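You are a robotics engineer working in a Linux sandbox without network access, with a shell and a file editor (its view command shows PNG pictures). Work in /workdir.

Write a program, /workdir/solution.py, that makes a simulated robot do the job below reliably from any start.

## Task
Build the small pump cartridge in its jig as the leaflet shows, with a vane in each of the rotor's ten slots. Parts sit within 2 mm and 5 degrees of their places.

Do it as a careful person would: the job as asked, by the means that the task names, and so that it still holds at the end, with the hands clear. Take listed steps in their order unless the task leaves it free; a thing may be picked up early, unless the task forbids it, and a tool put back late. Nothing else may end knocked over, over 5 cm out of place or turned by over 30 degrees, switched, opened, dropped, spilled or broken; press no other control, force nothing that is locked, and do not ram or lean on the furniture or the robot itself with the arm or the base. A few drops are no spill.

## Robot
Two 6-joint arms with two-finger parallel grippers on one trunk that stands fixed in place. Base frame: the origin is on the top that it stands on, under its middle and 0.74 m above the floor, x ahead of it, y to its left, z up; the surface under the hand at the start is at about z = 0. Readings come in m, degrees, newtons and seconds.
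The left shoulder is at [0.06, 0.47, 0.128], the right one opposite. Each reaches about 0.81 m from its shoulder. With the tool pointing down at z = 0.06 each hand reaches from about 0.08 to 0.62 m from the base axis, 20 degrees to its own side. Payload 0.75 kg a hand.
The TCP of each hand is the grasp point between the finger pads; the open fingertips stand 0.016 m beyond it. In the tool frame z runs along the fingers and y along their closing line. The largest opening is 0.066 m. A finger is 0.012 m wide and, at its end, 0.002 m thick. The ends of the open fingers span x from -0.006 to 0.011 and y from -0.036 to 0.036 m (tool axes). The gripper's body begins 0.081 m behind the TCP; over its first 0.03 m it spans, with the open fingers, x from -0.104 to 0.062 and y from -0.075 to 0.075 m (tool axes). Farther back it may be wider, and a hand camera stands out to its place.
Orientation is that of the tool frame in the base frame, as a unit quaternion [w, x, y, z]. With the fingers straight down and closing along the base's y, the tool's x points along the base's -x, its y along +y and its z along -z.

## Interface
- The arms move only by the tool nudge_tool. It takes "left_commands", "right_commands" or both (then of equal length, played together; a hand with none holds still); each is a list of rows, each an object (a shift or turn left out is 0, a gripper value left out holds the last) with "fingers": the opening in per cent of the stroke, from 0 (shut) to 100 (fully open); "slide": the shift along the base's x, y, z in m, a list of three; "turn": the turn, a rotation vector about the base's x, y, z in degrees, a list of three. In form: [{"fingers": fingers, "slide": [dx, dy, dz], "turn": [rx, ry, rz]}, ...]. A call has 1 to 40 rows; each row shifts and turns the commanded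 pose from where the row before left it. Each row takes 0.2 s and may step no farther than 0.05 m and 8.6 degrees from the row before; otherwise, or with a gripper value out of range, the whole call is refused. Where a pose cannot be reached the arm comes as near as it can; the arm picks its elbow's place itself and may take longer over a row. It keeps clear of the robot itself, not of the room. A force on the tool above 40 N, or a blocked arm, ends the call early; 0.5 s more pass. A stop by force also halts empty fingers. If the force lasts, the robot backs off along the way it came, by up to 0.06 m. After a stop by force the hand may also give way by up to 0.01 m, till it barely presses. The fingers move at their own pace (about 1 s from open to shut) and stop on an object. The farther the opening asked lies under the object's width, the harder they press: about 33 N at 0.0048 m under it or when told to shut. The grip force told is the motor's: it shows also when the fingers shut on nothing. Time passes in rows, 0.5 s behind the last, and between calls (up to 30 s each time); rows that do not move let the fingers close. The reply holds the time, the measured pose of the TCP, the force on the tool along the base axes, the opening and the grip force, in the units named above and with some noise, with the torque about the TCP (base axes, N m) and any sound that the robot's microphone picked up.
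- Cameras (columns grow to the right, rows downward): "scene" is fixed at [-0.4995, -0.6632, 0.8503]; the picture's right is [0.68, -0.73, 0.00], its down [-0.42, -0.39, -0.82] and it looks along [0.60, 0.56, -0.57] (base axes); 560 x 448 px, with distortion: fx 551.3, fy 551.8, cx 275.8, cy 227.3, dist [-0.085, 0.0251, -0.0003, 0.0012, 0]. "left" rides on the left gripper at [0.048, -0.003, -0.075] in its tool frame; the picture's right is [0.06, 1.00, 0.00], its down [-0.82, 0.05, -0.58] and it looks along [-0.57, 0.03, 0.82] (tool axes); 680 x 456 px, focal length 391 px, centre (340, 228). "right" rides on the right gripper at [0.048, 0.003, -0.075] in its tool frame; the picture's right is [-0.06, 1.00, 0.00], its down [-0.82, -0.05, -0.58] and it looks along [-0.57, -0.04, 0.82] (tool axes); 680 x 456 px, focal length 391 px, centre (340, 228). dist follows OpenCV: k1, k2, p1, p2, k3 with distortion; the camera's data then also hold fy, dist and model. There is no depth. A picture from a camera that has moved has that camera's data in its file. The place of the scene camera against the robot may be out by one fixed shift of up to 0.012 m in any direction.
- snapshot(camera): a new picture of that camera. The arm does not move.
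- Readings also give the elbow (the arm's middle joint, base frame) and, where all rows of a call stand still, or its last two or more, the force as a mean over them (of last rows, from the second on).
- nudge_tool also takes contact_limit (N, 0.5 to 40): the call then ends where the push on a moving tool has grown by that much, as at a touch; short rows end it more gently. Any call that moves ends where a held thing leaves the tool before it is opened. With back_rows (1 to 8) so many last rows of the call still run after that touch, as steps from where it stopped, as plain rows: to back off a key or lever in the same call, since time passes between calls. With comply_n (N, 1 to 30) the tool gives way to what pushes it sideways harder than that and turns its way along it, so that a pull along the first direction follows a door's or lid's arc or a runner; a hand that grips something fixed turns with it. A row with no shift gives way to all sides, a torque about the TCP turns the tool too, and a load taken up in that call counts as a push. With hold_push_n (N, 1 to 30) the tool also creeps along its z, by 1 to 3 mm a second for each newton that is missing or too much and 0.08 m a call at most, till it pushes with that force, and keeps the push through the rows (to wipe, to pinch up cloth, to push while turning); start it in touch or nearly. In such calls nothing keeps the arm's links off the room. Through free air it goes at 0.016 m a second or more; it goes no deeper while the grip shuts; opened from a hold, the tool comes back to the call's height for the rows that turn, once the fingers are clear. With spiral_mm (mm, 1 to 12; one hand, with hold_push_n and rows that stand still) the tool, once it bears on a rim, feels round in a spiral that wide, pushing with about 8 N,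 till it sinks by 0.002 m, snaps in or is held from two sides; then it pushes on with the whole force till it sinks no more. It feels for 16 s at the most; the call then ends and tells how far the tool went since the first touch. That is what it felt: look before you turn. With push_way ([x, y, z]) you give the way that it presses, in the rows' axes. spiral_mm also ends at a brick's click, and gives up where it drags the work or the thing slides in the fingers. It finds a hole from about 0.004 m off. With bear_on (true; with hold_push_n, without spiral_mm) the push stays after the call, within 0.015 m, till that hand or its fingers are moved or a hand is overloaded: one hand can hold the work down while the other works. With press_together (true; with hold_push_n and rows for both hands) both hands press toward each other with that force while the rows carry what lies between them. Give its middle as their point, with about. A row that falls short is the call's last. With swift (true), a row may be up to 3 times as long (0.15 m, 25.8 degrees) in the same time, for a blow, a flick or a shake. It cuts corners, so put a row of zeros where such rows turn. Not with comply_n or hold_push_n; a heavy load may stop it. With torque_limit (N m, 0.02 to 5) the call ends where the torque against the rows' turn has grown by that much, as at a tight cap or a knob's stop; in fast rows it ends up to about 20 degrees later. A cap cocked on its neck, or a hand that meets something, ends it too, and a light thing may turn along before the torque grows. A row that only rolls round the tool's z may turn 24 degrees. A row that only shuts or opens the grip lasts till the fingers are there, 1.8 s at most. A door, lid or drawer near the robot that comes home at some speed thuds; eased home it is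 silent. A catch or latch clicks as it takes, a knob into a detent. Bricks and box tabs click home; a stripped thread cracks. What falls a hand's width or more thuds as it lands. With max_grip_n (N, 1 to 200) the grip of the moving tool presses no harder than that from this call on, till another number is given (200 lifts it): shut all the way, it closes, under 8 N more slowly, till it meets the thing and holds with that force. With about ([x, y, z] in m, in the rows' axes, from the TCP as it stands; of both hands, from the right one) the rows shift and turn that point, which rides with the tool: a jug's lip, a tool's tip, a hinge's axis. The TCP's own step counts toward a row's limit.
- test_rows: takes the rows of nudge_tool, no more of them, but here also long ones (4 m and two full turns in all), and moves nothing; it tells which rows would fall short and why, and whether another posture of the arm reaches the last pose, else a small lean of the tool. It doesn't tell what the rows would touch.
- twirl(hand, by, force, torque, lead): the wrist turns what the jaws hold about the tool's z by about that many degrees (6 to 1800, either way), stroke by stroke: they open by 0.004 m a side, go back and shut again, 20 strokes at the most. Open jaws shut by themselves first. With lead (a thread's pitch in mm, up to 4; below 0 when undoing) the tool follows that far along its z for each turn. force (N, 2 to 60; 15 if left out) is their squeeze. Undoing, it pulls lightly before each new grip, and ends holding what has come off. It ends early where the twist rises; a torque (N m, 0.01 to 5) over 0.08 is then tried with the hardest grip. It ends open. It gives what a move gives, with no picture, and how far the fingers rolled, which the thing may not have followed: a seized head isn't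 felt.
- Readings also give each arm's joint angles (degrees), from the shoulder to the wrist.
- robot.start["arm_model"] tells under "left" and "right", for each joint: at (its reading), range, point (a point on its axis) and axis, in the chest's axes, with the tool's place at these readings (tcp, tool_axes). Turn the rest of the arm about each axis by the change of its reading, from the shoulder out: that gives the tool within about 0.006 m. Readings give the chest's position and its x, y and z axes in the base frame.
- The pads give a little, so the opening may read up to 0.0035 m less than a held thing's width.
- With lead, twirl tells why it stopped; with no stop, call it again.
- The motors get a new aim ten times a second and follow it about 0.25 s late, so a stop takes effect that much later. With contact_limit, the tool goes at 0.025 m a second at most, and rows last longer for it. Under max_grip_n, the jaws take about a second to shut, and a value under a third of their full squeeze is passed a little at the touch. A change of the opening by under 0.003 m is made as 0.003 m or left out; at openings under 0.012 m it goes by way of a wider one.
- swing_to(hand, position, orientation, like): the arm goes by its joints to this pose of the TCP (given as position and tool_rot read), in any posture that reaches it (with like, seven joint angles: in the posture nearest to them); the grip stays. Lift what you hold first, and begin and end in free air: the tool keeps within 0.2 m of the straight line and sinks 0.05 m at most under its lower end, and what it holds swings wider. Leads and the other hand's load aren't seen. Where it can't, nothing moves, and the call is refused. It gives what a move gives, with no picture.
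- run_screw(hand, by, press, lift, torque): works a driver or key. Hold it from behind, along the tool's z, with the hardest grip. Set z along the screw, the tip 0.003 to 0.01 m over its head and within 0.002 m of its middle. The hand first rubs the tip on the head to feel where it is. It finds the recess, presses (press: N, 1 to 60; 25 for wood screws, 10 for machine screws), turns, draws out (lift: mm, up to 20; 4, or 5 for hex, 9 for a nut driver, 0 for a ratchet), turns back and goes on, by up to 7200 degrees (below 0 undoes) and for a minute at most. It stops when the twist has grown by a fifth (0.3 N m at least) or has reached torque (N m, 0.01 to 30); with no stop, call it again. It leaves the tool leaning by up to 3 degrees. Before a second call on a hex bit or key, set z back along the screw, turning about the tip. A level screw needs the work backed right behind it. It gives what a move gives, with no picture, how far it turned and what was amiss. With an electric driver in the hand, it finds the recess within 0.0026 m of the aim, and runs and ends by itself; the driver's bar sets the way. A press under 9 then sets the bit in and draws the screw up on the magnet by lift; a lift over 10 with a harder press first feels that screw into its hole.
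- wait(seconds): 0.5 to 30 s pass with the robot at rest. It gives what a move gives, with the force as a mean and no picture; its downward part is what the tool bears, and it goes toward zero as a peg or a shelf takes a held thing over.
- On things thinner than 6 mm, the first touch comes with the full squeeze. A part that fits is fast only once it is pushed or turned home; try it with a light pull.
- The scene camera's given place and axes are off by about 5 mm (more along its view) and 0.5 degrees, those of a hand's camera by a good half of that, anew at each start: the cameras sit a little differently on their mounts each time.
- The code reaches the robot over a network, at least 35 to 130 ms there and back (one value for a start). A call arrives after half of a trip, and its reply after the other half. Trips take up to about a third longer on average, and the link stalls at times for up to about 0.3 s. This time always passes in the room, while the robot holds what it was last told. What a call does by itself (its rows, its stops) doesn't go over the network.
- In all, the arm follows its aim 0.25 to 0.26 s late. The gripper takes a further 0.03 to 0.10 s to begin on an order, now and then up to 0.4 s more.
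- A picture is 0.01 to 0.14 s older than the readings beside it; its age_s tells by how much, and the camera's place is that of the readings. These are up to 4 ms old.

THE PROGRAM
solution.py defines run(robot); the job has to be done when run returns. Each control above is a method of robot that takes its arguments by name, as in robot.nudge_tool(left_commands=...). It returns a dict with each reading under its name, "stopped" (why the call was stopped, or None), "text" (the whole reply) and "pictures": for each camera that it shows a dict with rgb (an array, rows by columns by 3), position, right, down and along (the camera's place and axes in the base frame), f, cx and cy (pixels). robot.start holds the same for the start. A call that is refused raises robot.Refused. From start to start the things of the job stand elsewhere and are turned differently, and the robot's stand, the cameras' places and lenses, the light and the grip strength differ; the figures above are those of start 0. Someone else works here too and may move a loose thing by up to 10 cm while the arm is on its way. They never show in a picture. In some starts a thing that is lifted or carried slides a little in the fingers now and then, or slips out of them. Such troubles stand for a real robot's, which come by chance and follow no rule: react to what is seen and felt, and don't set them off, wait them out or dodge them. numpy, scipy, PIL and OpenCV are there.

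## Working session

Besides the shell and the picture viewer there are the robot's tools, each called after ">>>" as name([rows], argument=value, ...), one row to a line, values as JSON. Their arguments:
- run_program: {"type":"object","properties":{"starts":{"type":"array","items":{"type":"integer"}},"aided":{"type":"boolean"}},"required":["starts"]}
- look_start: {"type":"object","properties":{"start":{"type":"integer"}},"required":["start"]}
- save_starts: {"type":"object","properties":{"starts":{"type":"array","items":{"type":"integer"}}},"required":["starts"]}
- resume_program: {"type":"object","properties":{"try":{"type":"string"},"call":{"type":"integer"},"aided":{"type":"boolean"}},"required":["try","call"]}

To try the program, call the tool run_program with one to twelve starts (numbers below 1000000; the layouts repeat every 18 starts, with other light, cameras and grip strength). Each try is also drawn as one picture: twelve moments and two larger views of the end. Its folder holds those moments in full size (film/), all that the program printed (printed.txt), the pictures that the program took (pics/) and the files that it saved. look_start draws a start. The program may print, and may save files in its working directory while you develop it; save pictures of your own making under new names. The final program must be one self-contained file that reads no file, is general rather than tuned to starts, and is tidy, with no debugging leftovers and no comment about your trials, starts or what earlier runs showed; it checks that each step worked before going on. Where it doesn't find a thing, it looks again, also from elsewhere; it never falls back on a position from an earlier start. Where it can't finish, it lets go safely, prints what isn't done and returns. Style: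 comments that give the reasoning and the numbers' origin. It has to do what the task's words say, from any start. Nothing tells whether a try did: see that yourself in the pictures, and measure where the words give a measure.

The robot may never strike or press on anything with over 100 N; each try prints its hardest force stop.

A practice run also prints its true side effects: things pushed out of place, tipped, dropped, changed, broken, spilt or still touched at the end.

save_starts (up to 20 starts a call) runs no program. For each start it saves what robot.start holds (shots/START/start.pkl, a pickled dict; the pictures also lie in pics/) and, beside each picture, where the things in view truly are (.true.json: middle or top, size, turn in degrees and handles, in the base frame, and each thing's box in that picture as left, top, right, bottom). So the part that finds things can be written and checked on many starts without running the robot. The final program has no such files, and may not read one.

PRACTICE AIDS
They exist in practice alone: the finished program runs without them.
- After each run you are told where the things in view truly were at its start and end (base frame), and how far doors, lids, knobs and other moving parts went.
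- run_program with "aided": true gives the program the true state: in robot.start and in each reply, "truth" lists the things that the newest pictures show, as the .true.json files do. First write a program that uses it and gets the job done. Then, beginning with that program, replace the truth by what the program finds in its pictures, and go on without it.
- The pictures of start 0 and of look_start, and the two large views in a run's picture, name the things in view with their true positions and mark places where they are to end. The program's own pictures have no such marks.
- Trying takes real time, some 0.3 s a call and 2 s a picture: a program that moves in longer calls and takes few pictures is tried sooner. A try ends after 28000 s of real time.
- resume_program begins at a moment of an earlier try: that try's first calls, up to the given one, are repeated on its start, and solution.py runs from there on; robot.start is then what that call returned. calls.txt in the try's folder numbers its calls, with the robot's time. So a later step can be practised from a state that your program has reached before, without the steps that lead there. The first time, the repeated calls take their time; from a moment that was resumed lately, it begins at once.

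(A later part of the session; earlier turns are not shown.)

```bash
cd /workdir; cat src/d_arm.py
```

```text
# ---------------------------------------------------------------- the arms

JOINTS = [0, 1, 3, 4, 5, 6]       # of the seven readings, the third belongs to no joint
STROKE = 66.0
TRAVEL_HEIGHT = 150.0             # of the TCP: whatever hangs from it then clears the pins by 25 mm
# Friction: a moving joint trails its command by this much, and rests while the command is nearer.
PLAY = np.array([0.18, 0.63, 0.45, 0.22, 0.28, 0.32])
BASE_LIMIT = 77.5                 # turned a degree less than this, an arm meets the robot's body


def gripper_hull(opening):
    """Points on the outside of the gripper, in the tool frame, as the other hand's camera shows it."""
    rail = [[x, y, -81] for x in (-22, 22) for y in np.linspace(-75, 75, 7)]
    bracket = [[x, y, -102] for x in (-104, -75, -45) for y in (-40, 0, 40)]
    camera = [[x, y, z] for x, z in ((44, -68), (64, -80)) for y in (-15, 15)]
    fingers = [[x, side * (opening / 2 + y), z] for side in (-1, 1)
               for x, y, z in ((-2, 2, 15), (9, 2, 15), (-12, 15, -15), (14, 15, -15), (-20, 35, -45), (22, 35, -45))]
    return np.array(rail + bracket + camera + fingers)


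class Chain:
    """An arm's kinematics."""

    def __init__(self, model, chest):
        self.home = np.array(model["at"])[JOINTS]
        self.limits = np.array(model["range"])[JOINTS]
        self.limits[0, 1] = BASE_LIMIT
        self.limits[2, 0] += 33   # this bend in the elbow keeps 15 mm of reach in hand for the command's lead
        self.points = np.array(model["point"])[JOINTS] * 1000 + chest
        self.axes = unit(np.array(model["axis"])[JOINTS])
        self.tool = pose(np.array(model["tcp"]) * 1000 + chest,
                         Rotation.from_matrix(np.array(model["tool_axes"]).T).as_matrix())
        self.shoulder = self.points[1]

    def forward(self, angles):
        """The tool's pose and its Jacobian."""
        T, points, axes = np.eye(4), [], []
        for point, axis, change in zip(self.points, self.axes, angles - self.home):
            points.append(apply(T, point))
            axes.append(T[:3, :3] @ axis)
            turn = rot(axis * change)
            T = T @ pose(point - turn @ point, turn)
        T = T @ self.tool
        return T, np.vstack([np.radians(np.cross(axes, T[:3, 3] - np.array(points))).T, np.transpose(axes)])

    def solve(self, goal):
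        """Joint angles for a pose in the elbow-up posture, or None if it is out of reach."""
        angles = self.home.copy()
        swing = bearing(goal[:3, 3] - self.shoulder) - bearing(self.tool[:3, 3] - self.shoulder)
        angles[0] += wrap(swing) * self.axes[0, 2]
        T, jacobian = self.forward(angles)
        angles[5] += wrap(yaw_of(goal @ inv(T))) * np.sign(jacobian[5, 5])
        for _ in range(16):
            T, jacobian = self.forward(angles)
            miss = twist_to(T, goal)
            if norm(miss) < 0.01:
                return np.r_[angles[:5], wrap(angles[5])]
            change = np.linalg.solve(jacobian.T @ jacobian + 1e-3 * np.eye(6), jacobian.T @ miss)
            angles += change * min(1.0, 25 / abs(change).max())
        return None

    def margin(self, angles):
        """Degrees to the nearest joint limit."""
        return min((angles - self.limits[:, 0]).min(), (self.limits[:, 1] - angles).min())


class Arm:
    """One arm with its camera. self.pose is the TCP's reading, corrected by the joint offsets
    found so far. Every move is sent as the difference between a goal and that pose, so sag and
    friction make the arm stop short rather than overshoot."""

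    def __init__(self, robot, side):
        self.robot, self.side = robot, side
        self.sign = 1 if side == "left" else -1
        self.chain = Chain(robot.start["arm_model"][side], np.array(robot.start["chest position"]) * 1000)
        self.offsets, self.calibrated = np.zeros(6), False
        self.lead = np.zeros(6)   # how far each joint's command is ahead of it, apart from the sag
        along = unit(np.array([-0.5738, 0.0345 * self.sign, 0.8183]))
        down = unit(np.cross(along, [0.06 * self.sign, 0.9982, 0]))
        self.mount = pose([47.6, -2.9 * self.sign, -75.7], np.array([np.cross(down, along), down, along]).T)
        self.note(robot.start)

    def note(self, reply):
        w, x, y, z = reply[f"{self.side}_tool_rot"]
        self.reading = pose(np.array(reply[f"{self.side}_position"]) * 1000,
                            Rotation.from_quat([x, y, z, w]).as_matrix())
        self.angles = np.array(reply[f"{self.side}_joint angles"])[JOINTS]
        self.opening = reply[f"{self.side}_gripper_width"] * 1000
        self.force = np.array(reply[f"{self.side}_force"])
        self.stopped = reply["stopped"] or next((reply[key] for key in reply if "out of reach" in key), None)
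        self.reply = reply  #D

    def corrected(self, reading, angles, offsets):
        return reading @ inv(self.chain.forward(angles)[0]) @ self.chain.forward(angles + offsets)[0]

    @property
    def pose(self):
        return self.corrected(self.reading, self.angles, self.offsets)

    # ------------------------------------------------------------ moving

    def in_joints(self, twists):
        return np.linalg.solve(self.chain.forward(self.angles)[1], np.transpose(twists)).T

    def play(self, twists, opening=None, rest=1, **options):
        """Sends one row for each twist, then some that stand still while the arm catches up."""
        rows = [{"slide": (twist[:3] / 1000).tolist(), "turn": twist[3:].tolist()} for twist in twists]
        rows += [{} for _ in range(rest)]
        if opening is not None:
            rows[0]["fingers"] = float(np.clip(100 * opening / STROKE, 0, 100))
        before = self.reading
        for first in range(0, len(rows), 40):
            self.note(self.robot.nudge_tool(**{f"{self.side}_commands": rows[first:first + 40]}, **options))
            if self.stopped:
                break
        self.track_lead(self.in_joints(np.reshape(twists, (-1, 6))), self.in_joints(twist_to(before, self.reading)))

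    def track_lead(self, steps, went):
        """Over a short move the readings tell the lead; over a long one the sag changes too much."""
        if self.stopped:
            self.lead = np.zeros(6)
        elif abs(steps).sum(0).max() < 3:
            lead = np.clip(self.lead + steps.sum(0) - went, -1.2 * PLAY, 1.2 * PLAY)
            self.lead = np.where(abs(went) > 0.25, (lead + PLAY * np.sign(went)) / 2, lead)
        else:
            for step in steps:
                self.lead = np.clip(self.lead + step, -PLAY, PLAY)

    def slack(self, twist):
        """The row that takes up the play of those joints that the twist is going to move."""
        wanted = self.in_joints(twist)
        way = np.sign(wanted)
        missing = way * np.maximum(PLAY - way * self.lead, 0) * np.minimum(abs(wanted) / 0.12, 1)
        return self.chain.forward(self.angles)[1] @ missing

    def creep(self, twist, step=3.0, **options):
        """A short, straight move, slow enough for the arm not to swing on at its end."""
        count = int(max(norm(twist[:3]) / step, norm(twist[3:]) / 3)) + 1
        self.play([self.slack(twist)] + [twist / count] * count, **options)

    def lift(self, height):
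        self.creep(np.r_[UP * height, 0, 0, 0], step=6)

    def come_down(self, goal, tolerance, tries=6):
        """Steps down to a pose, correcting sideways on the way. Turning back up would cost the
        shoulder's whole play and shake the rest, so the pose may end a little low."""
        for _ in range(tries):
            miss = twist_to(self.pose, goal)
            if norm(miss[:2]) < tolerance and miss[2] > -1.5 and norm(miss[3:]) < 1:
                break
            miss[2] = min(0.0, miss[2] if miss[2] > -4 else 0.75 * miss[2])
            self.creep(miss)

    def go(self, *goals, speed=40.0, **options):
        """Legs through the goals, eased in and out. A short leg is straight. A long one swings as
        the joints do, which keeps them inside their ranges, but its height changes evenly."""
        path, angles = [self.reading], self.angles
        for goal in goals:
            end = self.chain.solve(goal)
            if end is None:
                raise Trouble(f"the {self.side} arm cannot reach {np.round(goal[:3, 3])}")
            end = end - self.offsets
            here, there = path[-1], self.chain.forward(end)[0]
            rounding = twist_to(self.chain.forward(angles)[0], here)
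            way = twist_to(here, there)
            count = int(1.5 * max(norm(way[:3]) / speed, max(norm(way[3:]), *abs(end - angles)[3:]) / 7)) + 1
            for t in np.arange(1, count + 1) / count:
                t = t * t * (3 - 2 * t)
                T = nudged(self.chain.forward(angles + t * (end - angles))[0], rounding * (1 - t))
                even = slice(0 if norm(way[:2]) < 40 else 2, 3)
                T[even, 3] = here[even, 3] + t * way[even]
                path.append(T)
            angles = end
        twists = []
        for a, b in zip(path, path[1:]):
            twist = twist_to(a, b)
            parts = int(max(norm(twist[:3]) / 49, norm(twist[3:]) / 8.4)) + 1
            twists += [twist / parts] * parts
        self.play(twists, **options)

    def travel(self, goal, **options):
        """Up, across above everything on the bench, and down to the goal. At the edge of its
        reach the arm may break off a row; it then goes on from there."""
        for _ in range(4):
            here = self.pose
            corners = [raised(T, TRAVEL_HEIGHT - T[2, 3]) for T in (here, goal) if T[2, 3] < TRAVEL_HEIGHT - 12]
            if norm((goal - here)[:2, 3]) < 25 and norm(rotvec(goal @ inv(here))) < 20:
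                corners = []
            self.go(*[T for T in corners if self.chain.solve(T) is not None], goal, **options)
            if not self.stopped or norm((goal - self.pose)[:3, 3]) < 20:
                return
        raise Trouble(f"the {self.side} arm does not get there: {self.stopped}")

    def grip(self, opening=0.0, **options):
        """Moves the fingers alone and waits until they stand still."""
        self.play([], opening, rest=2, **options)
        for _ in range(4):
            before = self.opening
            self.play([], rest=1)
            if abs(self.opening - before) < 0.3:
                break

    # ------------------------------------------------------------ choosing poses

    def strain(self, goal):
        """How awkward a pose is for the joints; infinite if it is out of reach."""
        angles = self.chain.solve(goal)
        if angles is None:
            return np.inf
        margin = self.chain.margin(angles - self.offsets)
        return np.inf if margin < 2.5 else 2 * max(0, 8 - margin) + 0.02 * abs(angles - self.angles).sum()

    def aimed_at(self, point, distance, yaw, lean):
        """The tool pose that shows a point in the free part of the picture, above the fingertips."""
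        axes = pointing_down(yaw, lean)
        ray = self.mount[:3, :3] @ unit(np.array([0, -0.2, 1]))
        return pose(point - axes @ (self.mount[:3, 3] + distance * ray), axes)

    # ------------------------------------------------------------ seeing

    def picture(self):
        self.play([], rest=1)
        return self.robot.snapshot(camera=self.side)["pictures"][self.side]

    def look(self):
        picture = self.picture()
        return View(picture, self.pose, self.mount, self.opening)

    def calibrate_mount(self, picture):
        """The camera sits some 2 mm differently each time; the open fingers' outline tells how."""
        view = View(picture, np.eye(4), self.mount, None)
        fingers = view.fit(finger_shape(self.opening), np.eye(4), [3, 3, 3, 0.25, 0.25, 0.25],
                           reaches=(30, 20, 12, 8, 5, 3, 2, 2))
        if fingers.score > 0.8:
            self.mount = inv(fingers.pose) @ self.mount
        return fingers.score > 0.8

    def calibrate_joints(self, records):
        """Finds the joint offsets under which all sightings of one thing agree and show it level
        on the bench. A record is a reading, its joint angles and the thing in the tool frame.
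        Returns the thing's pose."""
        def misses(x):
            landmark = level(x[6:9], x[9])
            errors = [twist_to(landmark, self.corrected(reading, angles, x[:6]) @ thing) / [0.4, 0.4, 0.4, 0.3, 0.3, 0.2]
                      for reading, angles, thing in records]
            return np.r_[np.ravel(errors), x[:6] / [1, 1, 1, 2, 2, 2], x[8] / 4]
        first = records[0][0] @ records[0][2]
        x = least_squares(misses, np.r_[self.offsets, first[:3, 3], yaw_of(first)], loss="soft_l1").x
        self.offsets = x[:6]
        return level(x[6:9], x[9])
```

```bash
cd /workdir; cat src/e_bench.py src/f_parts.py
```

```text
# ---------------------------------------------------------------- keeping track of the bench

ROUGH = [20, 20, 10, 4, 4, 10]      # slack of a fit before the arm is calibrated
LEVEL = [20, 20, 5, 0.7, 0.7, 10]   # and after, for a thing that stands on the bench
GOOD = 0.55                         # true fits score 0.6 to 0.9, wrong ones 0.5 at the most
# Spots to look at, likely ones first; a picture from 330 mm shows about 130 mm round each.
SURVEY = {"left": [(260, 120), (260, 300), (110, 160), (390, 150), (390, 320), (110, 340), (260, 470), (400, 470)],
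          "right": [(240, -100), (380, -50), (130, -150), (140, 0), (260, -250)]}
# What the gripper has to keep clear of: half sizes of a box, the radius of a rim round it, its top.
BULK = {"jig": (0, 0, 46, PIN_TOP), "rotor": (0, 0, 31, BODY), "ring": (0, 0, 46, BODY),
        "cover": (0, 0, 46, BOSS_TOP), "block": (24, 62, 0, 38), "mast": (0, 0, 40, 500)}


class Bench:
    """Knows where things were last seen, and finds them again."""

    def __init__(self, robot):
        self.arms = [Arm(robot, "left"), Arm(robot, "right")]
        self.places = {"mast": np.eye(4)}
        self.active = None

    def use(self, arm):
        """Sends the other arm out of the way."""
        if self.active is not arm:
            for other in self.arms:
                if other is not arm:
                    other.play([])
                    other.travel(pose([250, 390 * other.sign, 240], pointing_down(0)))
            self.active = arm
            arm.play([])

    def cost(self, arm, goal, opening=STROKE, ignoring=()):
        """How awkward a pose is: for the joints, and by how near the gripper comes to things.
        The leaflet leans back at the far side of the bench, so reaching there costs too."""
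        hull = apply(goal, gripper_hull(opening))
        total = arm.strain(goal) + 0.5 * max(0, (hull[:, 0] - 0.5 * hull[:, 2]).max() - 370)
        for name, place in self.places.items():
            if name not in ignoring:
                *half, rim, top = BULK[name]
                local = apply(inv(place), hull)
                beside = np.linalg.norm(np.maximum(abs(local[:, :2]) - half, 0), axis=1) - rim
                total += 4 * max(0, 15 - np.maximum(beside, local[:, 2] - top).min())
        return total

    def viewpoint(self, arm, point, distance):
        """The most convenient pose for looking at a point, or None."""
        options = [(self.cost(arm, T) + 0.3 * abs(lean - 10), T) for lean in (10, -10, -30) for yaw in range(0, 360, 30)
                   for T in [arm.aimed_at(point, distance, yaw, lean)]]
        cost, best = min(options, key=lambda option: option[0])
        return best if cost < 80 else None

    def survey(self, shapes):
        """Looks over the bench, spot by spot, until all the shapes are found."""
        missing = list(shapes)
        for arm in sorted(self.arms, key=lambda arm: arm is not (self.active or self.arms[0])):
            for x, y in SURVEY[arm.side]:
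                goal = self.viewpoint(arm, np.array([x, y, 20.0]), 330) if missing else None
                if goal is None:
                    continue
                self.use(arm)
                arm.travel(goal, opening=STROKE)
                view = arm.look()
                for shape in list(missing):
                    sighting = view.find(shape, level((x, y, 0), 0), 220, ROUGH, count=4, cell=2.0)
                    if sighting.score > 0.62 and sighting.seen > 0.5 * len(shape.edges):
                        self.places[shape.name] = level(sighting.pose[:3, 3] * [1, 1, 0], yaw_of(sighting.pose))
                        missing.remove(shape)
        if missing:
            raise Trouble("cannot find the " + ", ".join(shape.name for shape in missing))

    def calibrate(self, arm, shape):
        """Looks at one thing from several sides to find the arm's joint offsets."""
        self.use(arm)
        records, used = [], []
        for distance in (230, 200, 190, 200, 160):
            middle = apply(self.places[shape.name], UP * shape.faces[-1])
            poses = [arm.aimed_at(middle, distance, yaw, lean) for lean in (10, -10, -25) for yaw in range(0, 360, 30)]

            def dullness(T):
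                """Views from places and turns far apart tell the most."""
                apart = [norm(twist_to(T, other) * [1, 1, 1, 0.5, 0.5, 0.5]) for other in used]
                return self.cost(arm, T) - 0.3 * min(apart + [120])
            used.append(min(poses, key=dullness))
            if self.cost(arm, used[-1]) > 80:
                continue
            arm.travel(used[-1], opening=STROKE)
            view = arm.look()
            sighting = view.find(shape, self.places[shape.name], 60, ROUGH, yaw_range=12, count=2, cell=1.5)
            if sighting.score > GOOD:
                records.append((arm.reading, arm.angles, inv(view.tool) @ sighting.pose))
                self.places[shape.name] = arm.calibrate_joints(records)
        if len(records) < 3:
            raise Trouble(f"the {arm.side} camera does not show the {shape.name} well")
        arm.calibrated = True


# ---------------------------------------------------------------- putting one thing into another

PUSH = 7.0      # how far the command goes below a rim; the arm presses with about 1 N for each mm
ENTERED = 3.5   # sunk this far below the rim, a thing is in: heights are seen to about 1 mm


def grasp_at(point, depth, yaw, lean):
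    """The tool pose that has the pads reach depth below a point on a thing's top."""
    axes = pointing_down(yaw, lean)
    return pose(point - UP * depth / 2 - axes @ (FINGERTIP - UP * depth / 2), axes)


def feel_in(arm, rim, spots):
    """Lowers the held thing to the tool pose rim, where it meets its hole. Each move scatters by
    about 0.6 mm, so where it stays on the edge it is slid over the spots (shifts from rim) under
    a light push. Returns whether it went in."""
    arm.come_down(raised(rim, 3), 0.6)
    print('  entry', twist_to(rim, arm.pose))  #D
    height = arm.pose[2, 3]
    arm.creep(twist_to(arm.pose, raised(rim, -PUSH)), step=1.5)
    command = rim[2, 3] - PUSH
    for spot in spots:
        for _ in range(3):
            height = arm.pose[2, 3]
            print('  feel', spot, twist_to(rim, arm.pose), arm.force)  #D
            if height < rim[2, 3] - ENTERED:
                return True
            miss = np.r_[spot + (rim - arm.pose)[:2, 3], 0, 0, 0, 0]
            if norm(miss) < 0.35:
                break
            way = miss + arm.slack(miss)
            way[2] = min(0.0, height - PUSH - command)
            command += way[2]
            count = int(norm(way[:3]) / 0.6) + 1
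            arm.play([way / count] * count)
    return arm.pose[2, 3] < rim[2, 3] - ENTERED


def sink(arm, height):
    """Lets the tool down to a height, or until it bears on something, and returns how far it
    stays above. A slight rocking keeps a close fit from wedging."""
    command = arm.pose[2, 3]
    for attempt in range(5):
        left = arm.pose[2, 3] - height
        print('  sink', round(left, 1), round(command - height, 1), PT(arm.pose), arm.force)  #D
        way = min(left, 14.0, command - arm.pose[2, 3] + 14)
        if left < 1 or way < 1:
            break
        count = int(way / 1.5) + 1
        rocking = [np.r_[0, 0, 0, polar(0.6 * (attempt > 1), 90 * row)] for row in range(4 * (count // 4))]
        rocking += [np.zeros(6)] * (count % 4)
        arm.play([np.r_[-UP * way / count, 0, 0, 0] + rock for rock in rocking])
        command -= way
    return arm.pose[2, 3] - height


# ---------------------------------------------------------------- rotor, ring and cover

# depth: how far the fingertips reach below the gripped top; opening: that of the fingers before;
# seat: height of its underside when built in; entry: the height at which it first meets the jig;
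# drop: how far it slides on its own, as the finger in the ring's bore cannot pass the rotor
Part = namedtuple("Part", "shape top depth opening seat entry drop")
PARTS = [Part(ROTOR, BODY, 18.0, STROKE, PLATE_TOP, SHAFT_TOP - 2, 0.0),
         Part(RING, BODY, 13.0, 30.0, PLATE_TOP, PIN_TOP, 15.0),
         Part(COVER, BOSS_TOP, 11.0, 52.0, STACK_TOP, PIN_TOP, 0.0)]
Plan = namedtuple("Plan", "cost arm grasp turn")
IN_HAND = [2, 2, 2, 3, 3, 3]
WIDE = (16, 12, 8, 6, 4, 3, 2, 2)
# The pins' chamfers catch a hole from 1.2 mm off, so spots 1.5 mm apart leave no gap.
ROUND_SPOTS = [np.zeros(2)] + [polar(1.5, angle)[:2] for angle in range(0, 360, 60)]


def grasps_for(part):
    """Ways to hold a part, in its own frame. Rotor and boss are held across; the ring is too wide
    for that and is held by its wall. The tool may lean about the line along which it closes."""
    for lean in (0, 10, -10, 18, -18, 25, -25, 32, -32):
        for yaw in range(0, 360, 15):
            if part.shape is not RING:
                yield grasp_at(UP * part.top, part.depth, yaw, lean), 0.5 * abs(lean)
                continue
            for side in (-90, 90):
                way = polar(1, yaw + side)
                wall = (RING_RADIUS + 1 / norm(way[:2] / RING_BORE)) / 2
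                yield grasp_at(UP * part.top + way * wall, part.depth, yaw, lean), 0.5 * abs(lean) + 6 * abs(way[0])


class Builder(Bench):

    def __init__(self, robot):
        super().__init__(robot)
        self.built = {}     # name: the part's shape and its pose on the plate

    def stack(self):
        """The plate with what is built on it. Once the ring is on, the rotor is left out, as it turns."""
        return combined([(PLATE, np.eye(4))] + [body for name, body in self.built.items()
                                                if name != "rotor" or "ring" not in self.built])

    def seated(self, name):
        shape, seat = self.built[name]
        return shape, self.places["jig"] @ seat

    def ready(self, arm):
        self.use(arm)
        if not arm.calibrated:
            self.calibrate(arm, self.stack() if self.built else JIG)

    def see_jig(self, view, others=()):
        """Renews the jig's place from a view, if that shows it well."""
        shape, jig = self.stack(), self.places["jig"]
        upright, slack = level(jig[:3, 3], yaw_of(jig)), [5, 5, 4, 0.7, 0.7, 1.5]
        others = list(others) + ([self.seated("rotor")] if "ring" in self.built else [])
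        if len(view.outline(shape, upright, others)[0]) < 60:
            return False
        sighting = view.fit(shape, upright, slack, others, WIDE)
        if sighting.score < GOOD:
            sighting = max(sighting, view.find(shape, upright, 20, slack, 4, others, count=3), key=lambda s: s.score)
        if sighting.score < 0.45 or sighting.seen < 50:
            return False
        self.places["jig"] = sighting.pose
        return True

    def see_rotor(self, view, others=()):
        """Renews the rotor's turn on the shaft, and its place within the play of its bore."""
        shape, guess = self.seated("rotor")
        centred = self.places["jig"] @ level(UP * PLATE_TOP, yaw_of(self.built["rotor"][1]))
        sighting = view.find(shape, centred, 2, [0.5, 0.5, 0.5, 0.4, 0.4, 10], others=[(self.stack(), self.places["jig"]), *others])
        self.built["rotor"] = shape, inv(self.places["jig"]) @ sighting.pose
        return sighting

    def plan(self, part):
        """The best arm, grasp and turn for taking a part from its place to the jig."""
        place, jig, name = self.places[part.shape.name], self.places["jig"], part.shape.name
        best = Plan(np.inf, None, None, None)
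        for arm in self.arms:
            if norm(place[:2, 3] - arm.chain.shoulder[:2]) > 680:
                continue
            for grasp, cost in grasps_for(part):
                cost += (arm is not self.active) * 5
                if cost < best.cost:
                    cost += self.cost(arm, place @ grasp, part.opening, [name])
                if cost < best.cost:
                    cost += arm.strain(raised(place @ grasp, 80))
                for turn in np.arange(90 if part.shape is ROTOR else 0, 450, part.shape.period):
                    if cost >= best.cost:
                        break
                    goal = jig @ level(UP * part.seat, turn) @ grasp
                    if part.shape is ROTOR and abs((inv(jig) @ goal)[0, 1]) > 0.6:
                        continue    # the fingers would come down on the pins
                    total = cost + self.cost(arm, goal, part.opening, [name, "jig"]) + arm.strain(raised(goal, 60))
                    if total < best.cost:
                        best = Plan(total, arm, grasp, turn)
        if best.arm is None:
            raise Trouble(f"no arm reaches both the {name} and the jig")
        return best

    def take(self, part):
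        """Returns the plan and the part's pose in the tool frame once it is lifted."""
        shape = part.shape
        arm = self.plan(part).arm
        self.ready(arm)
        arm.travel(self.viewpoint(arm, apply(self.places[shape.name], UP * part.top), 190), opening=STROKE)
        self.places[shape.name] = arm.look().find(shape, self.places[shape.name], 120, LEVEL, count=3, cell=1.5).pose
        plan = self.plan(part)
        arm = plan.arm
        print('PLAN', shape.name, plan.cost, arm.side, plan.turn, 'lean', 180 - tilt_of(plan.grasp))  #D
        arm.travel(raised(self.places[shape.name] @ plan.grasp, part.depth + 35), opening=part.opening)
        place = arm.look().find(shape, self.places[shape.name], 15, LEVEL, yaw_range=5).pose
        goal = place @ plan.grasp
        arm.come_down(raised(goal, part.depth + 5), 0.8)
        arm.come_down(goal, 1.5, tries=3)
        print('at grasp', twist_to(goal, arm.pose))  #D
        arm.grip()
        print('gripped', arm.opening, twist_to(goal, arm.pose), arm.force)  #D
        held = inv(arm.pose) @ place
        arm.lift(45)
        return plan, held

    def fit_in(self, part):
        plan, held = self.take(part)
        arm, shape = plan.arm, part.shape
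        del self.places[shape.name]

        def above(height):
            return raised(self.places["jig"] @ level(UP * part.entry, plan.turn) @ inv(held), height - part.entry)

        def blindness(T):
            seen = view.foreseen(T).outline(self.stack(), self.places["jig"], [(shape, T @ held)])[0]
            return self.cost(arm, T) - min(len(seen), 200) / 2 + 0.5 * norm(T[:2, 3] - above(0)[:2, 3])
        view = arm.look()
        for attempt in range(4):
            aside = min((nudged(above(PIN_TOP + 25), np.r_[polar(far, angle), 0, 0, 0]) for far in (45, 70, 100)
                         for angle in range(0, 360, 30)), key=blindness)
            for goal in (aside, None):
                if goal is not None:
                    arm.travel(goal)
                else:
                    arm.go(above(PIN_TOP + 22), speed=15)
                    arm.come_down(above(part.entry + 10), 1.5, tries=2)
                view = arm.look()
                sighting = view.fit(shape, view.tool @ held, IN_HAND, reaches=WIDE)
                print('held', arm.opening, twist_to(view.tool @ held, sighting.pose))  #D
                held = inv(view.tool) @ sighting.pose
                self.see_jig(view, [(shape, sighting.pose)])
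            if feel_in(arm, above(part.entry), ROUND_SPOTS):
                break
            arm.lift(30)
        else:
            raise Trouble(f"the {shape.name} does not go in")
        sink(arm, above(part.seat + (part.drop or -3))[2, 3])
        arm.look()  #D
        arm.grip(part.opening if shape is not RING else 22)
        print('released', twist_to(above(part.seat), arm.pose))  #D
        arm.lift(45)
        below, seat = self.stack(), level(UP * part.seat, plan.turn)
        arm.travel(self.viewpoint(arm, apply(self.places["jig"], UP * STACK_TOP), 170), opening=STROKE)
        view = arm.look()
        jig = self.places["jig"]
        others = [(below, jig)] + [self.seated("rotor")] * (shape is RING) if self.built else [(below, jig)]
        seated = view.find(shape, jig @ seat, 6, [2, 2, 5, 2, 2, 10], others=others)
        print('SEATED', shape.name, P(inv(jig) @ seated.pose), seated.score)  #D
        self.built[shape.name] = (shape, level(UP * part.seat, yaw_of(inv(jig) @ seated.pose)) if shape is ROTOR else seat)
        self.see_jig(view)
        if shape is RING:
            self.see_rotor(view)
```

```bash
cd /workdir; cat src/g_vanes.py; cat dev/harness.py; cat dev/x6.py; cat dev/build.sh; cat dev/lib.py; cat dev/show.py
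```

```text
# ---------------------------------------------------------------- the vanes
# Every vane goes in at the same side of the ring, where the cam leaves the most room and the
# slot lies in the arm's own plane, so that the shoulder's and elbow's errors run along the slot.
# The vane then serves as a handle to turn the next slot there.

VANE_GRIP = 8.0                    # how far the pads reach down a vane
VANE_OPENING = 16.0
SLOT_AIM, SLOT_HOME = 27.4, 25.8   # radii of a vane's middle: halfway in its room, and at the slot's foot
LEANS = (-22, -15, -28, -34, -8, 0)   # leaning back, the camera sees under the fingers and the arm reaches farther
Station = namedtuple("Station", "arm bearing way")


def vane_grasp(lean):
    return grasp_at(UP * BODY, VANE_GRIP, 0, lean)


def in_slot(frame, slot, radius, height):
    """A vane's pose at a slot's bearing. Its x points inward, so the camera stays outside."""
    return frame @ level(polar(radius, slot, height), slot + 180)


class Assembler(Builder):

    def __init__(self, robot):
        super().__init__(robot)
        self.stock = list(range(len(POCKETS)))
        self.filled = []    # bearings of the filled slots, on the rotor

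    def in_pocket(self, number, side=0):
        return self.places["block"] @ level(POCKETS[number], side)

    def pocket_cost(self, arm, number, lean):
        """How awkward it is to take a vane, and the side from which it is best done."""
        goals = {side: self.in_pocket(number, side) @ vane_grasp(lean) for side in (0, 180)}
        return min((self.cost(arm, goal, VANE_OPENING, ["block"]) + arm.strain(raised(goal, 50)), side)
                   for side, goal in goals.items())

    def slot_cost(self, arm, slot, turn, lean):
        jig = self.places["jig"]
        entry = in_slot(jig, slot, SLOT_AIM, STACK_TOP + 20) @ vane_grasp(lean)
        end = in_slot(jig, slot + turn, SLOT_HOME, STACK_TOP - 10) @ vane_grasp(lean)
        cost = sum(self.cost(arm, T, VANE_OPENING, ["jig"]) for T in (entry, end))
        if cost == np.inf or abs(arm.chain.solve(entry) - arm.chain.solve(end)).max() > 180:
            return np.inf
        askew = wrap(yaw_of(jig) + slot - bearing(arm.chain.shoulder - jig[:3, 3]), 180)
        return cost + 0.3 * abs(askew) + 0.3 * abs(wrap(slot - 90, 180)) + 0.3 * abs(lean - LEANS[0])

    def choose_station(self):
        """The arm, the bearing and the way of turning that suit all the vanes best."""
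        options = []
        for arm in self.arms:
            pockets = np.array([[self.pocket_cost(arm, number, lean)[0] for lean in LEANS] for number in self.stock])
            if np.isfinite(pockets).any():
                for slot in [side + off for side in (-90, 90) for off in range(-30, 31, 10)]:
                    for way in (-1, 1):
                        slots = [self.slot_cost(arm, slot, way * SLOT_PITCH, lean) for lean in LEANS]
                        options.append((np.minimum((pockets + slots).min(1), 500).sum(), Station(arm, slot, way)))
        cost, station = min(options, key=lambda option: option[0], default=(np.inf, None))
        if cost >= 500 * len(self.stock):
            raise Trouble("no arm reaches both the vanes and the jig")
        print('STATION', cost / len(self.stock), station.arm.side, station.bearing, station.way)  #D
        return station

    def next_slot(self, station):
        """The empty slot nearest to the station: its bearing on the rotor and in the jig."""
        turn = yaw_of(self.built["rotor"][1])
        return min(((slot, station.bearing + wrap(slot + turn - station.bearing))
                    for slot in np.arange(10) * SLOT_PITCH if slot not in self.filled),
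                   key=lambda pair: abs(pair[1] - station.bearing))

    def take_vane(self, station):
        arm = station.arm
        slot = self.next_slot(station)[1]
        slots = {lean: self.slot_cost(arm, slot, station.bearing + station.way * SLOT_PITCH - slot, lean) for lean in LEANS}
        cost, number, side, lean = min((cost + slots[lean], number, side, lean) for number in self.stock for lean in LEANS
                                       for cost, side in [self.pocket_cost(arm, number, lean)])
        print('VANE', number, 'cost', round(cost), 'side', side, 'lean', lean)  #D
        grasp = vane_grasp(lean)
        arm.travel(raised(self.in_pocket(number, side) @ grasp, 35), opening=VANE_OPENING)
        view = arm.look()
        block = view.find(BLOCK, self.places["block"], 15, LEVEL, 4, [(VANE, self.in_pocket(n)) for n in self.stock])
        self.places["block"] = block.pose
        vane = view.fit(VANE, self.in_pocket(number, side), [1, 1, 0.3, 0.5, 0.5, 2], [(BLOCK, block.pose)])
        goal = vane.pose @ grasp
        arm.come_down(raised(goal, VANE_GRIP + 6), 1.0)
        arm.come_down(goal, 0.8, tries=4)
        print('at grasp', twist_to(np.eye(4), inv(vane.pose) @ arm.pose @ inv(grasp)))  #D
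        arm.grip()
        print('gripped', arm.opening, twist_to(np.eye(4), inv(vane.pose) @ arm.pose @ inv(grasp)), arm.force)  #D
        # The pads set the vane's plane; only its place and turn in that plane are as they were seen.
        offset = twist_to(np.eye(4), grasp @ inv(arm.pose) @ vane.pose @ pose(UP * BODY) @ pose(-UP * BODY))
        held = inv(grasp) @ nudged(np.eye(4), offset * [1, 0, 1, 0, 1, 0])
        self.stock.remove(number)
        arm.lift(35)
        return held

    def put_vane(self, station, held):
        arm = station.arm
        number, slot = self.next_slot(station)
        for attempt in range(4):
            arm.travel(in_slot(self.places["jig"], slot, SLOT_AIM, STACK_TOP + 22) @ inv(held))
            arm.come_down(in_slot(self.places["jig"], slot, SLOT_AIM, STACK_TOP + 10) @ inv(held), 2.0, tries=2)
            view = arm.look()
            vane = view.fit(VANE, view.tool @ held, [1.5, 0.3, 1.5, 0.7, 3, 0.5])
            print('held', arm.opening, twist_to(np.eye(4), inv(view.tool @ held) @ vane.pose))  #D
            self.see_jig(view, [(VANE, vane.pose)])
            self.see_rotor(view, [(VANE, vane.pose)])
            number, slot = self.next_slot(station)
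            rotor = self.seated("rotor")[1]
            rim = in_slot(rotor, number, SLOT_AIM, BODY) @ inv(held)
            across, along = apply(rotor, polar(1, number + 90))[:2] - rotor[:2, 3], apply(rotor, polar(1, number))[:2] - rotor[:2, 3]
            print('slot', number, round(slot, 1), 'across', across)  #D
            if feel_in(arm, rim, [0 * across, 0.8 * across, -0.8 * across]):
                break
            arm.look()  #D
            arm.lift(25)
        else:
            raise Trouble("a vane does not go in")
        lowest = apply(rim, gripper_hull(0))[:, 2].min() - rim[2, 3]
        height = apply(rotor, UP * BODY)[2] + 3 - lowest
        sink(arm, height)
        turn = station.bearing + station.way * SLOT_PITCH - slot
        depth = rim[2, 3] - height
        poses = [in_slot(rotor, number + t * turn, SLOT_AIM + t * (SLOT_HOME - SLOT_AIM), BODY - depth) @ inv(held) for t in np.linspace(0, 1, 13)]
        twists = [twist_to(a, b) for a, b in zip(poses, poses[1:])]
        arm.play([arm.slack(twists[0])] + twists)
        print('turned', twist_to(np.eye(4), inv(poses[-1] @ held) @ arm.pose @ held), arm.force)  #D
        arm.look()  #D
        arm.grip(14)
        arm.lift(30)
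        self.filled.append(number)
        self.built["rotor"] = ROTOR, self.built["rotor"][1] @ level((0, 0, 0), turn)
        view = arm.look()
        self.see_jig(view)
        self.see_rotor(view)

    def fit_vanes(self):
        station = self.choose_station()
        self.ready(station.arm)
        while len(self.filled) < 10:
            self.put_vane(station, self.take_vane(station))

# ---- DEV HARNESS (not in the final program)
import pickle, time, traceback
np.set_printoptions(linewidth=200, suppress=True, precision=2)
import builtins
_LOG = open('log.txt', 'a', buffering=1)
def print(*a, file=None, **k): builtins.print(*a, file=file or _LOG, **k)
DEV = dict(n=0, calls=0, verbose=1)
_look = Arm.look
def _dev_look(self):
    v = _look(self); DEV['n'] += 1; v.n = DEV['n']; v.side = self.side
    pickle.dump(dict(jpg=cv2.imencode('.png', v.rgb.astype(np.uint8))[1], f=v.focal, tool=v.tool, mount=self.mount, opening=self.opening, side=self.side,
                     reading=self.reading, angles=self.angles, t=self.reply['time_s']), open('v%03d.pkl' % v.n, 'wb'))
    return v
Arm.look = _dev_look
FITS = []
def P(T): return '(%.1f %.1f %.1f y%.1f t%.1f)' % (*T[:3, 3], yaw_of(T), tilt_of(T))
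def PT(T): return '(%.1f %.1f %.1f)' % tuple(T[:3, 3])
_depth = [0]
def _wrap(name):
    orig = getattr(View, name)
    def f(self, shape, *a, **k):
        _depth[0] += 1
        try: s = orig(self, shape, *a, **k)
        finally: _depth[0] -= 1
        if not _depth[0]:
            n = getattr(self, 'n', 0); others = k.get('others', a[2] if name == 'fit' and len(a) > 2 else a[4] if name == 'find' and len(a) > 4 else ()); FITS.append((n, shape.name, s.pose, s.score, self.outline(shape, s.pose, others)[1].astype(np.float32)))
            pickle.dump(FITS, open('fits.pkl', 'wb'))
            if DEV['verbose']: print(' v%d %s %s %s sc %.2f n%d' % (n, name, shape.name, P(s.pose), s.score, s.seen))
        return s
    setattr(View, name, f)
_wrap('fit'); _wrap('find')
_note = Arm.note
MOVES = []
def _dev_note(self, reply):
    _note(self, reply); DEV['calls'] += 1
    with open('moves.txt', 'a') as f:
        print('%d t%.1f %s %s F%s w%.1f g%.0f %s' % (DEV['calls'], reply['time_s'], self.side[0], PT(self.pose), np.round(self.force), self.opening, reply[self.side + '_grip_force'], DEV.pop('sent', '')), file=f)
    extra = {k: v for k, v in reply.items() if 'sound' in k or 'heard' in k}
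    if self.stopped or extra: print(' !! t%.1f' % reply['time_s'], self.side, self.stopped, extra, PT(self.pose))
Arm.note = _dev_note
_play = Arm.play
def _dev_play(self, twists, opening=None, rest=1, **options):
    DEV['sent'] = 'sent %d %s %s %s' % (len(twists), np.round(np.sum(twists, 0), 1) if len(twists) else '', '' if opening is None else 'op%.1f' % opening, options or '')
    return _play(self, twists, opening, rest, **options)
Arm.play = _dev_play
def save_state(b, name):
    d = dict(places=b.places, built={k: v[1] for k, v in b.built.items()}, stock=b.stock, filled=b.filled, active=b.active.side,
             arms=[dict(offsets=a.offsets, mount=a.mount, lead=a.lead, calibrated=a.calibrated) for a in b.arms])
    pickle.dump(d, open(name + '.pkl', 'wb')); print('STATE', name, 'time', b.active.reply['time_s'])
def load_state(b, path):
    d = pickle.load(open(path, 'rb')); S = {s.name: s for s in (ROTOR, RING, COVER)}
    b.places, b.stock, b.filled = d['places'], d['stock'], d['filled']; b.built = {k: (S[k], v) for k, v in d['built'].items()}
    for a, s in zip(b.arms, d['arms']):
        a.__dict__.update(s)
        if a.side == d['active']: b.active = a

def run(robot):
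    b=Assembler(robot)
    try:
        for a in b.arms: a.calibrate_mount(robot.start['pictures'][a.side])
        DEV['verbose']=0
        b.survey([JIG,ROTOR,RING,COVER,BLOCK]);print({k:P(v) for k,v in b.places.items()})
        b.ready(b.plan(PARTS[0]).arm)
        DEV['verbose']=1
        for part in PARTS[:2]: b.fit_in(part)
        station=b.choose_station();b.ready(station.arm);b.active.play([]);save_state(b,'ringed')
        for k in range(3): b.put_vane(station,b.take_vane(station))
        print('time',b.active.reply['time_s'],time.process_time())
    except Exception: print(traceback.format_exc())
#!/bin/sh
# build.sh            -> final program;  build.sh dev [extra.py] -> with the harness
cd /workdir
if [ "$1" = dev ]; then shift; cat src/*.py dev/harness.py "$@" > solution.py; else cat src/*.py | grep -v '#D$' > solution.py; fi
python3 -c "compile(open('solution.py').read(),'s','exec')"
"""offline helpers: loads the src files into one namespace"""
import sys,glob,pickle,time; sys.path.insert(0,'/workdir/dev')
for _f in sorted(glob.glob('/workdir/src/[a-y]_*.py')): exec(compile(open(_f).read(),_f,'exec'))
from mont import mont
np.set_printoptions(linewidth=200,suppress=True,precision=2)
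def rd(r,h):
    w,x,y,z=r[h+'_tool_rot'];return pose(np.array(r[h+'_position'])*1000,Rotation.from_quat([x,y,z,w]).as_matrix())
def nominal(h):
    s=1 if h=='left' else -1
    al=unit(np.array([-.5738,.0345*s,.8183]));ri=np.array([.06*s,.9982,0]);ri=unit(ri-al*(ri@al))
    return pose([47.6,-2.9*s,-75.7],np.array([ri,np.cross(al,ri),al]).T)
def overlay(v,items,s=2,box=None,rot180=True):
    L=[it if isinstance(it,np.ndarray) else (v.outline(it[0],it[1],it[2] if len(it)>2 else ())[1]) for it in items]
    uv=np.vstack(L+[np.zeros((0,2))])
    if box is None and len(uv): lo=np.maximum(uv.min(0)-12,0).astype(int);hi=np.minimum(uv.max(0)+12,[679,455]).astype(int)
    else: box=box or (0,0,680,456);lo,hi=np.array(box[:2]),np.array(box[2:])
    im=cv2.resize(v.rgb[lo[1]:hi[1],lo[0]:hi[0]].astype(np.uint8),None,fx=s,fy=s,interpolation=cv2.INTER_CUBIC).copy()
    for k,u_ in enumerate(L):
        for u in u_: cv2.circle(im,tuple(np.round(((u-lo+.5)*s-.5)*16).astype(int)),10 if s<3 else 14,[(255,0,0),(0,255,0),(255,255,0),(255,0,255),(0,255,255)][k%5],-1,cv2.LINE_AA,4)
    return im[::-1,::-1].copy() if rot180 else im
SH={s.name:s for s in(JIG,ROTOR,RING,COVER,BLOCK,VANE)}
def view(run,n):
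    d=pickle.load(open(f'/workdir/runs/{run}/v{n:03d}.pkl','rb'))
    v=View(dict(rgb=cv2.imdecode(d['jpg'],1),f=d['f'],cx=340,cy=228),d['tool'],d['mount'],d['opening']);v.d=d;return v
def fits(run,n): return [(SH.get(f[1]),*f[2:]) for f in pickle.load(open(f'/workdir/runs/{run}/fits.pkl','rb')) if f[0]==n]
def PT(T): return '(%.1f %.1f %.1f)' % tuple(T[:3, 3])
def P(T): return '(%.1f %.1f %.1f y%.1f t%.1f)' % (*T[:3, 3], yaw_of(T), tilt_of(T))
"""show.py cols scale [box] run:n,n,n run:n ... (n with r suffix: raw)"""
from lib import *
cols=int(sys.argv[1]);sc=float(sys.argv[2]);ims=[];box=(0,0,680,456)
for a in sys.argv[3:]:
    if ':' not in a: box=tuple(map(int,a.split(',')));continue
    run,ns=a.split(':')
    for n in ns.split(','):
        raw=n.endswith('r');n=int(n.rstrip('r'));v=view(run,n);F=[] if raw else fits(run,n)
        im=overlay(v,[f[3] if len(f)>3 else f[:2] for f in F],sc,box);cv2.putText(im,str(n),(4,16),0,.55,(255,0,255),2);ims.append(im)
mont(ims,cols,'/workdir/pics/m1.png')
```

View /workdir/start0/pics/000_scene.png

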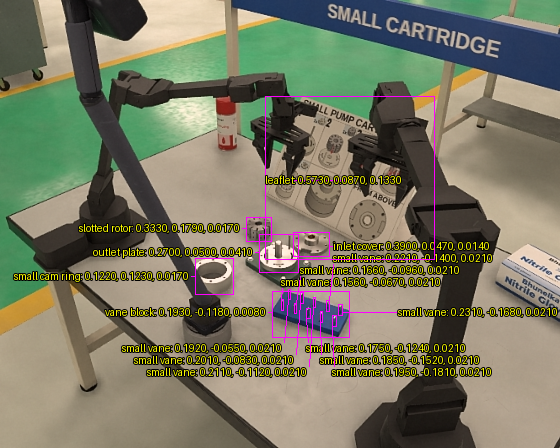

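```bash
cd /workdir; python3 dev/show.py 2 1.4 150,30,560,330 019_start5:28r,29r,30r,31r; cat runs/019_start5/log.txt | tail -30; ls runs/019_start5 | head -50
```

```text
held 12.200000000000001 [-0.05  0.   -0.08  0.03  0.07 -0.08]
 v26 fit jig (276.5 154.2 0.6 y0.7 t0.8) sc 0.60 n159
  entry [-0.15 -0.35  2.46 -0.11  0.06 -0.08]
  feel [0. 0.] [-0.68 -0.16 -3.9  -0.23 -0.16 -0.1 ] [-2.   0.7  2.3]
  sink 24.1 24.1 (271.0 193.4 107.5) [-2.   0.7  2.3]
  sink 8.1 10.1 (271.1 193.1 91.5) [-0.8 -0.4 -1.7]
  sink -0.4 2.0 (271.4 193.1 82.9) [-0.1  0.4 -3.8]
released [ 0.04  2.85 13.72  0.56  0.2   0.09]
 v28 find ring (276.3 153.3 32.8 y-0.3 t1.3) sc 0.51 n266
SEATED ring (0.1 -0.6 32.2 y-0.9 t1.7) 0.5075676137344863
 v28 fit jig (276.0 153.4 0.8 y-0.6 t0.3) sc 0.49 n337
 v28 find jig (276.0 153.4 0.8 y-0.6 t0.3) sc 0.50 n337
 v28 find rotor (276.0 152.9 33.3 y16.7 t0.6) sc 0.81 n284
STATION 37.75060001081391 right -110 1
 v29 find jig (268.1 155.6 5.3 y-2.6 t1.8) sc 0.38 n446
 v30 find jig (267.2 155.9 4.7 y-2.3 t1.7) sc 0.36 n447
 v31 find jig (266.6 155.5 4.6 y-2.7 t1.7) sc 0.36 n447
 v32 find jig (263.4 156.7 6.2 y-1.1 t1.5) sc 0.54 n423
 v33 find jig (266.1 155.3 3.8 y-3.0 t1.7) sc 0.32 n412
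Traceback (most recent call last):
  File "solution.py", line 1244, in run
    station=b.choose_station();b.ready(station.arm);b.active.play([]);save_state(b,'ringed')
                               ~~~~~~~^^^^^^^^^^^^^
  File "solution.py", line 915, in ready
    self.calibrate(arm, self.stack() if self.built else JIG)
    ~~~~~~~~~~~~~~^^^^^^^^^^^^^^^^^^^^^^^^^^^^^^^^^^^^^^^^^^
  File "solution.py", line 807, in calibrate
    raise Trouble(f"the {arm.side} camera does not show the {shape.name} well")
<run_path>.Trouble: the right camera does not show the jig well

calls.txt
film
film.png
fits.pkl
log.txt
moves.txt
pics
printed.txt
solution.py
v001.pkl
v002.pkl
v003.pkl
v004.pkl
v005.pkl
v006.pkl
v007.pkl
v008.pkl
v009.pkl
v010.pkl
v011.pkl
v012.pkl
v013.pkl
v014.pkl
v015.pkl
v016.pkl
v017.pkl
v018.pkl
v019.pkl
v020.pkl
v021.pkl
v022.pkl
v023.pkl
v024.pkl
v025.pkl
v026.pkl
v027.pkl
v028.pkl
v029.pkl
v030.pkl
v031.pkl
v032.pkl
v033.pkl
```

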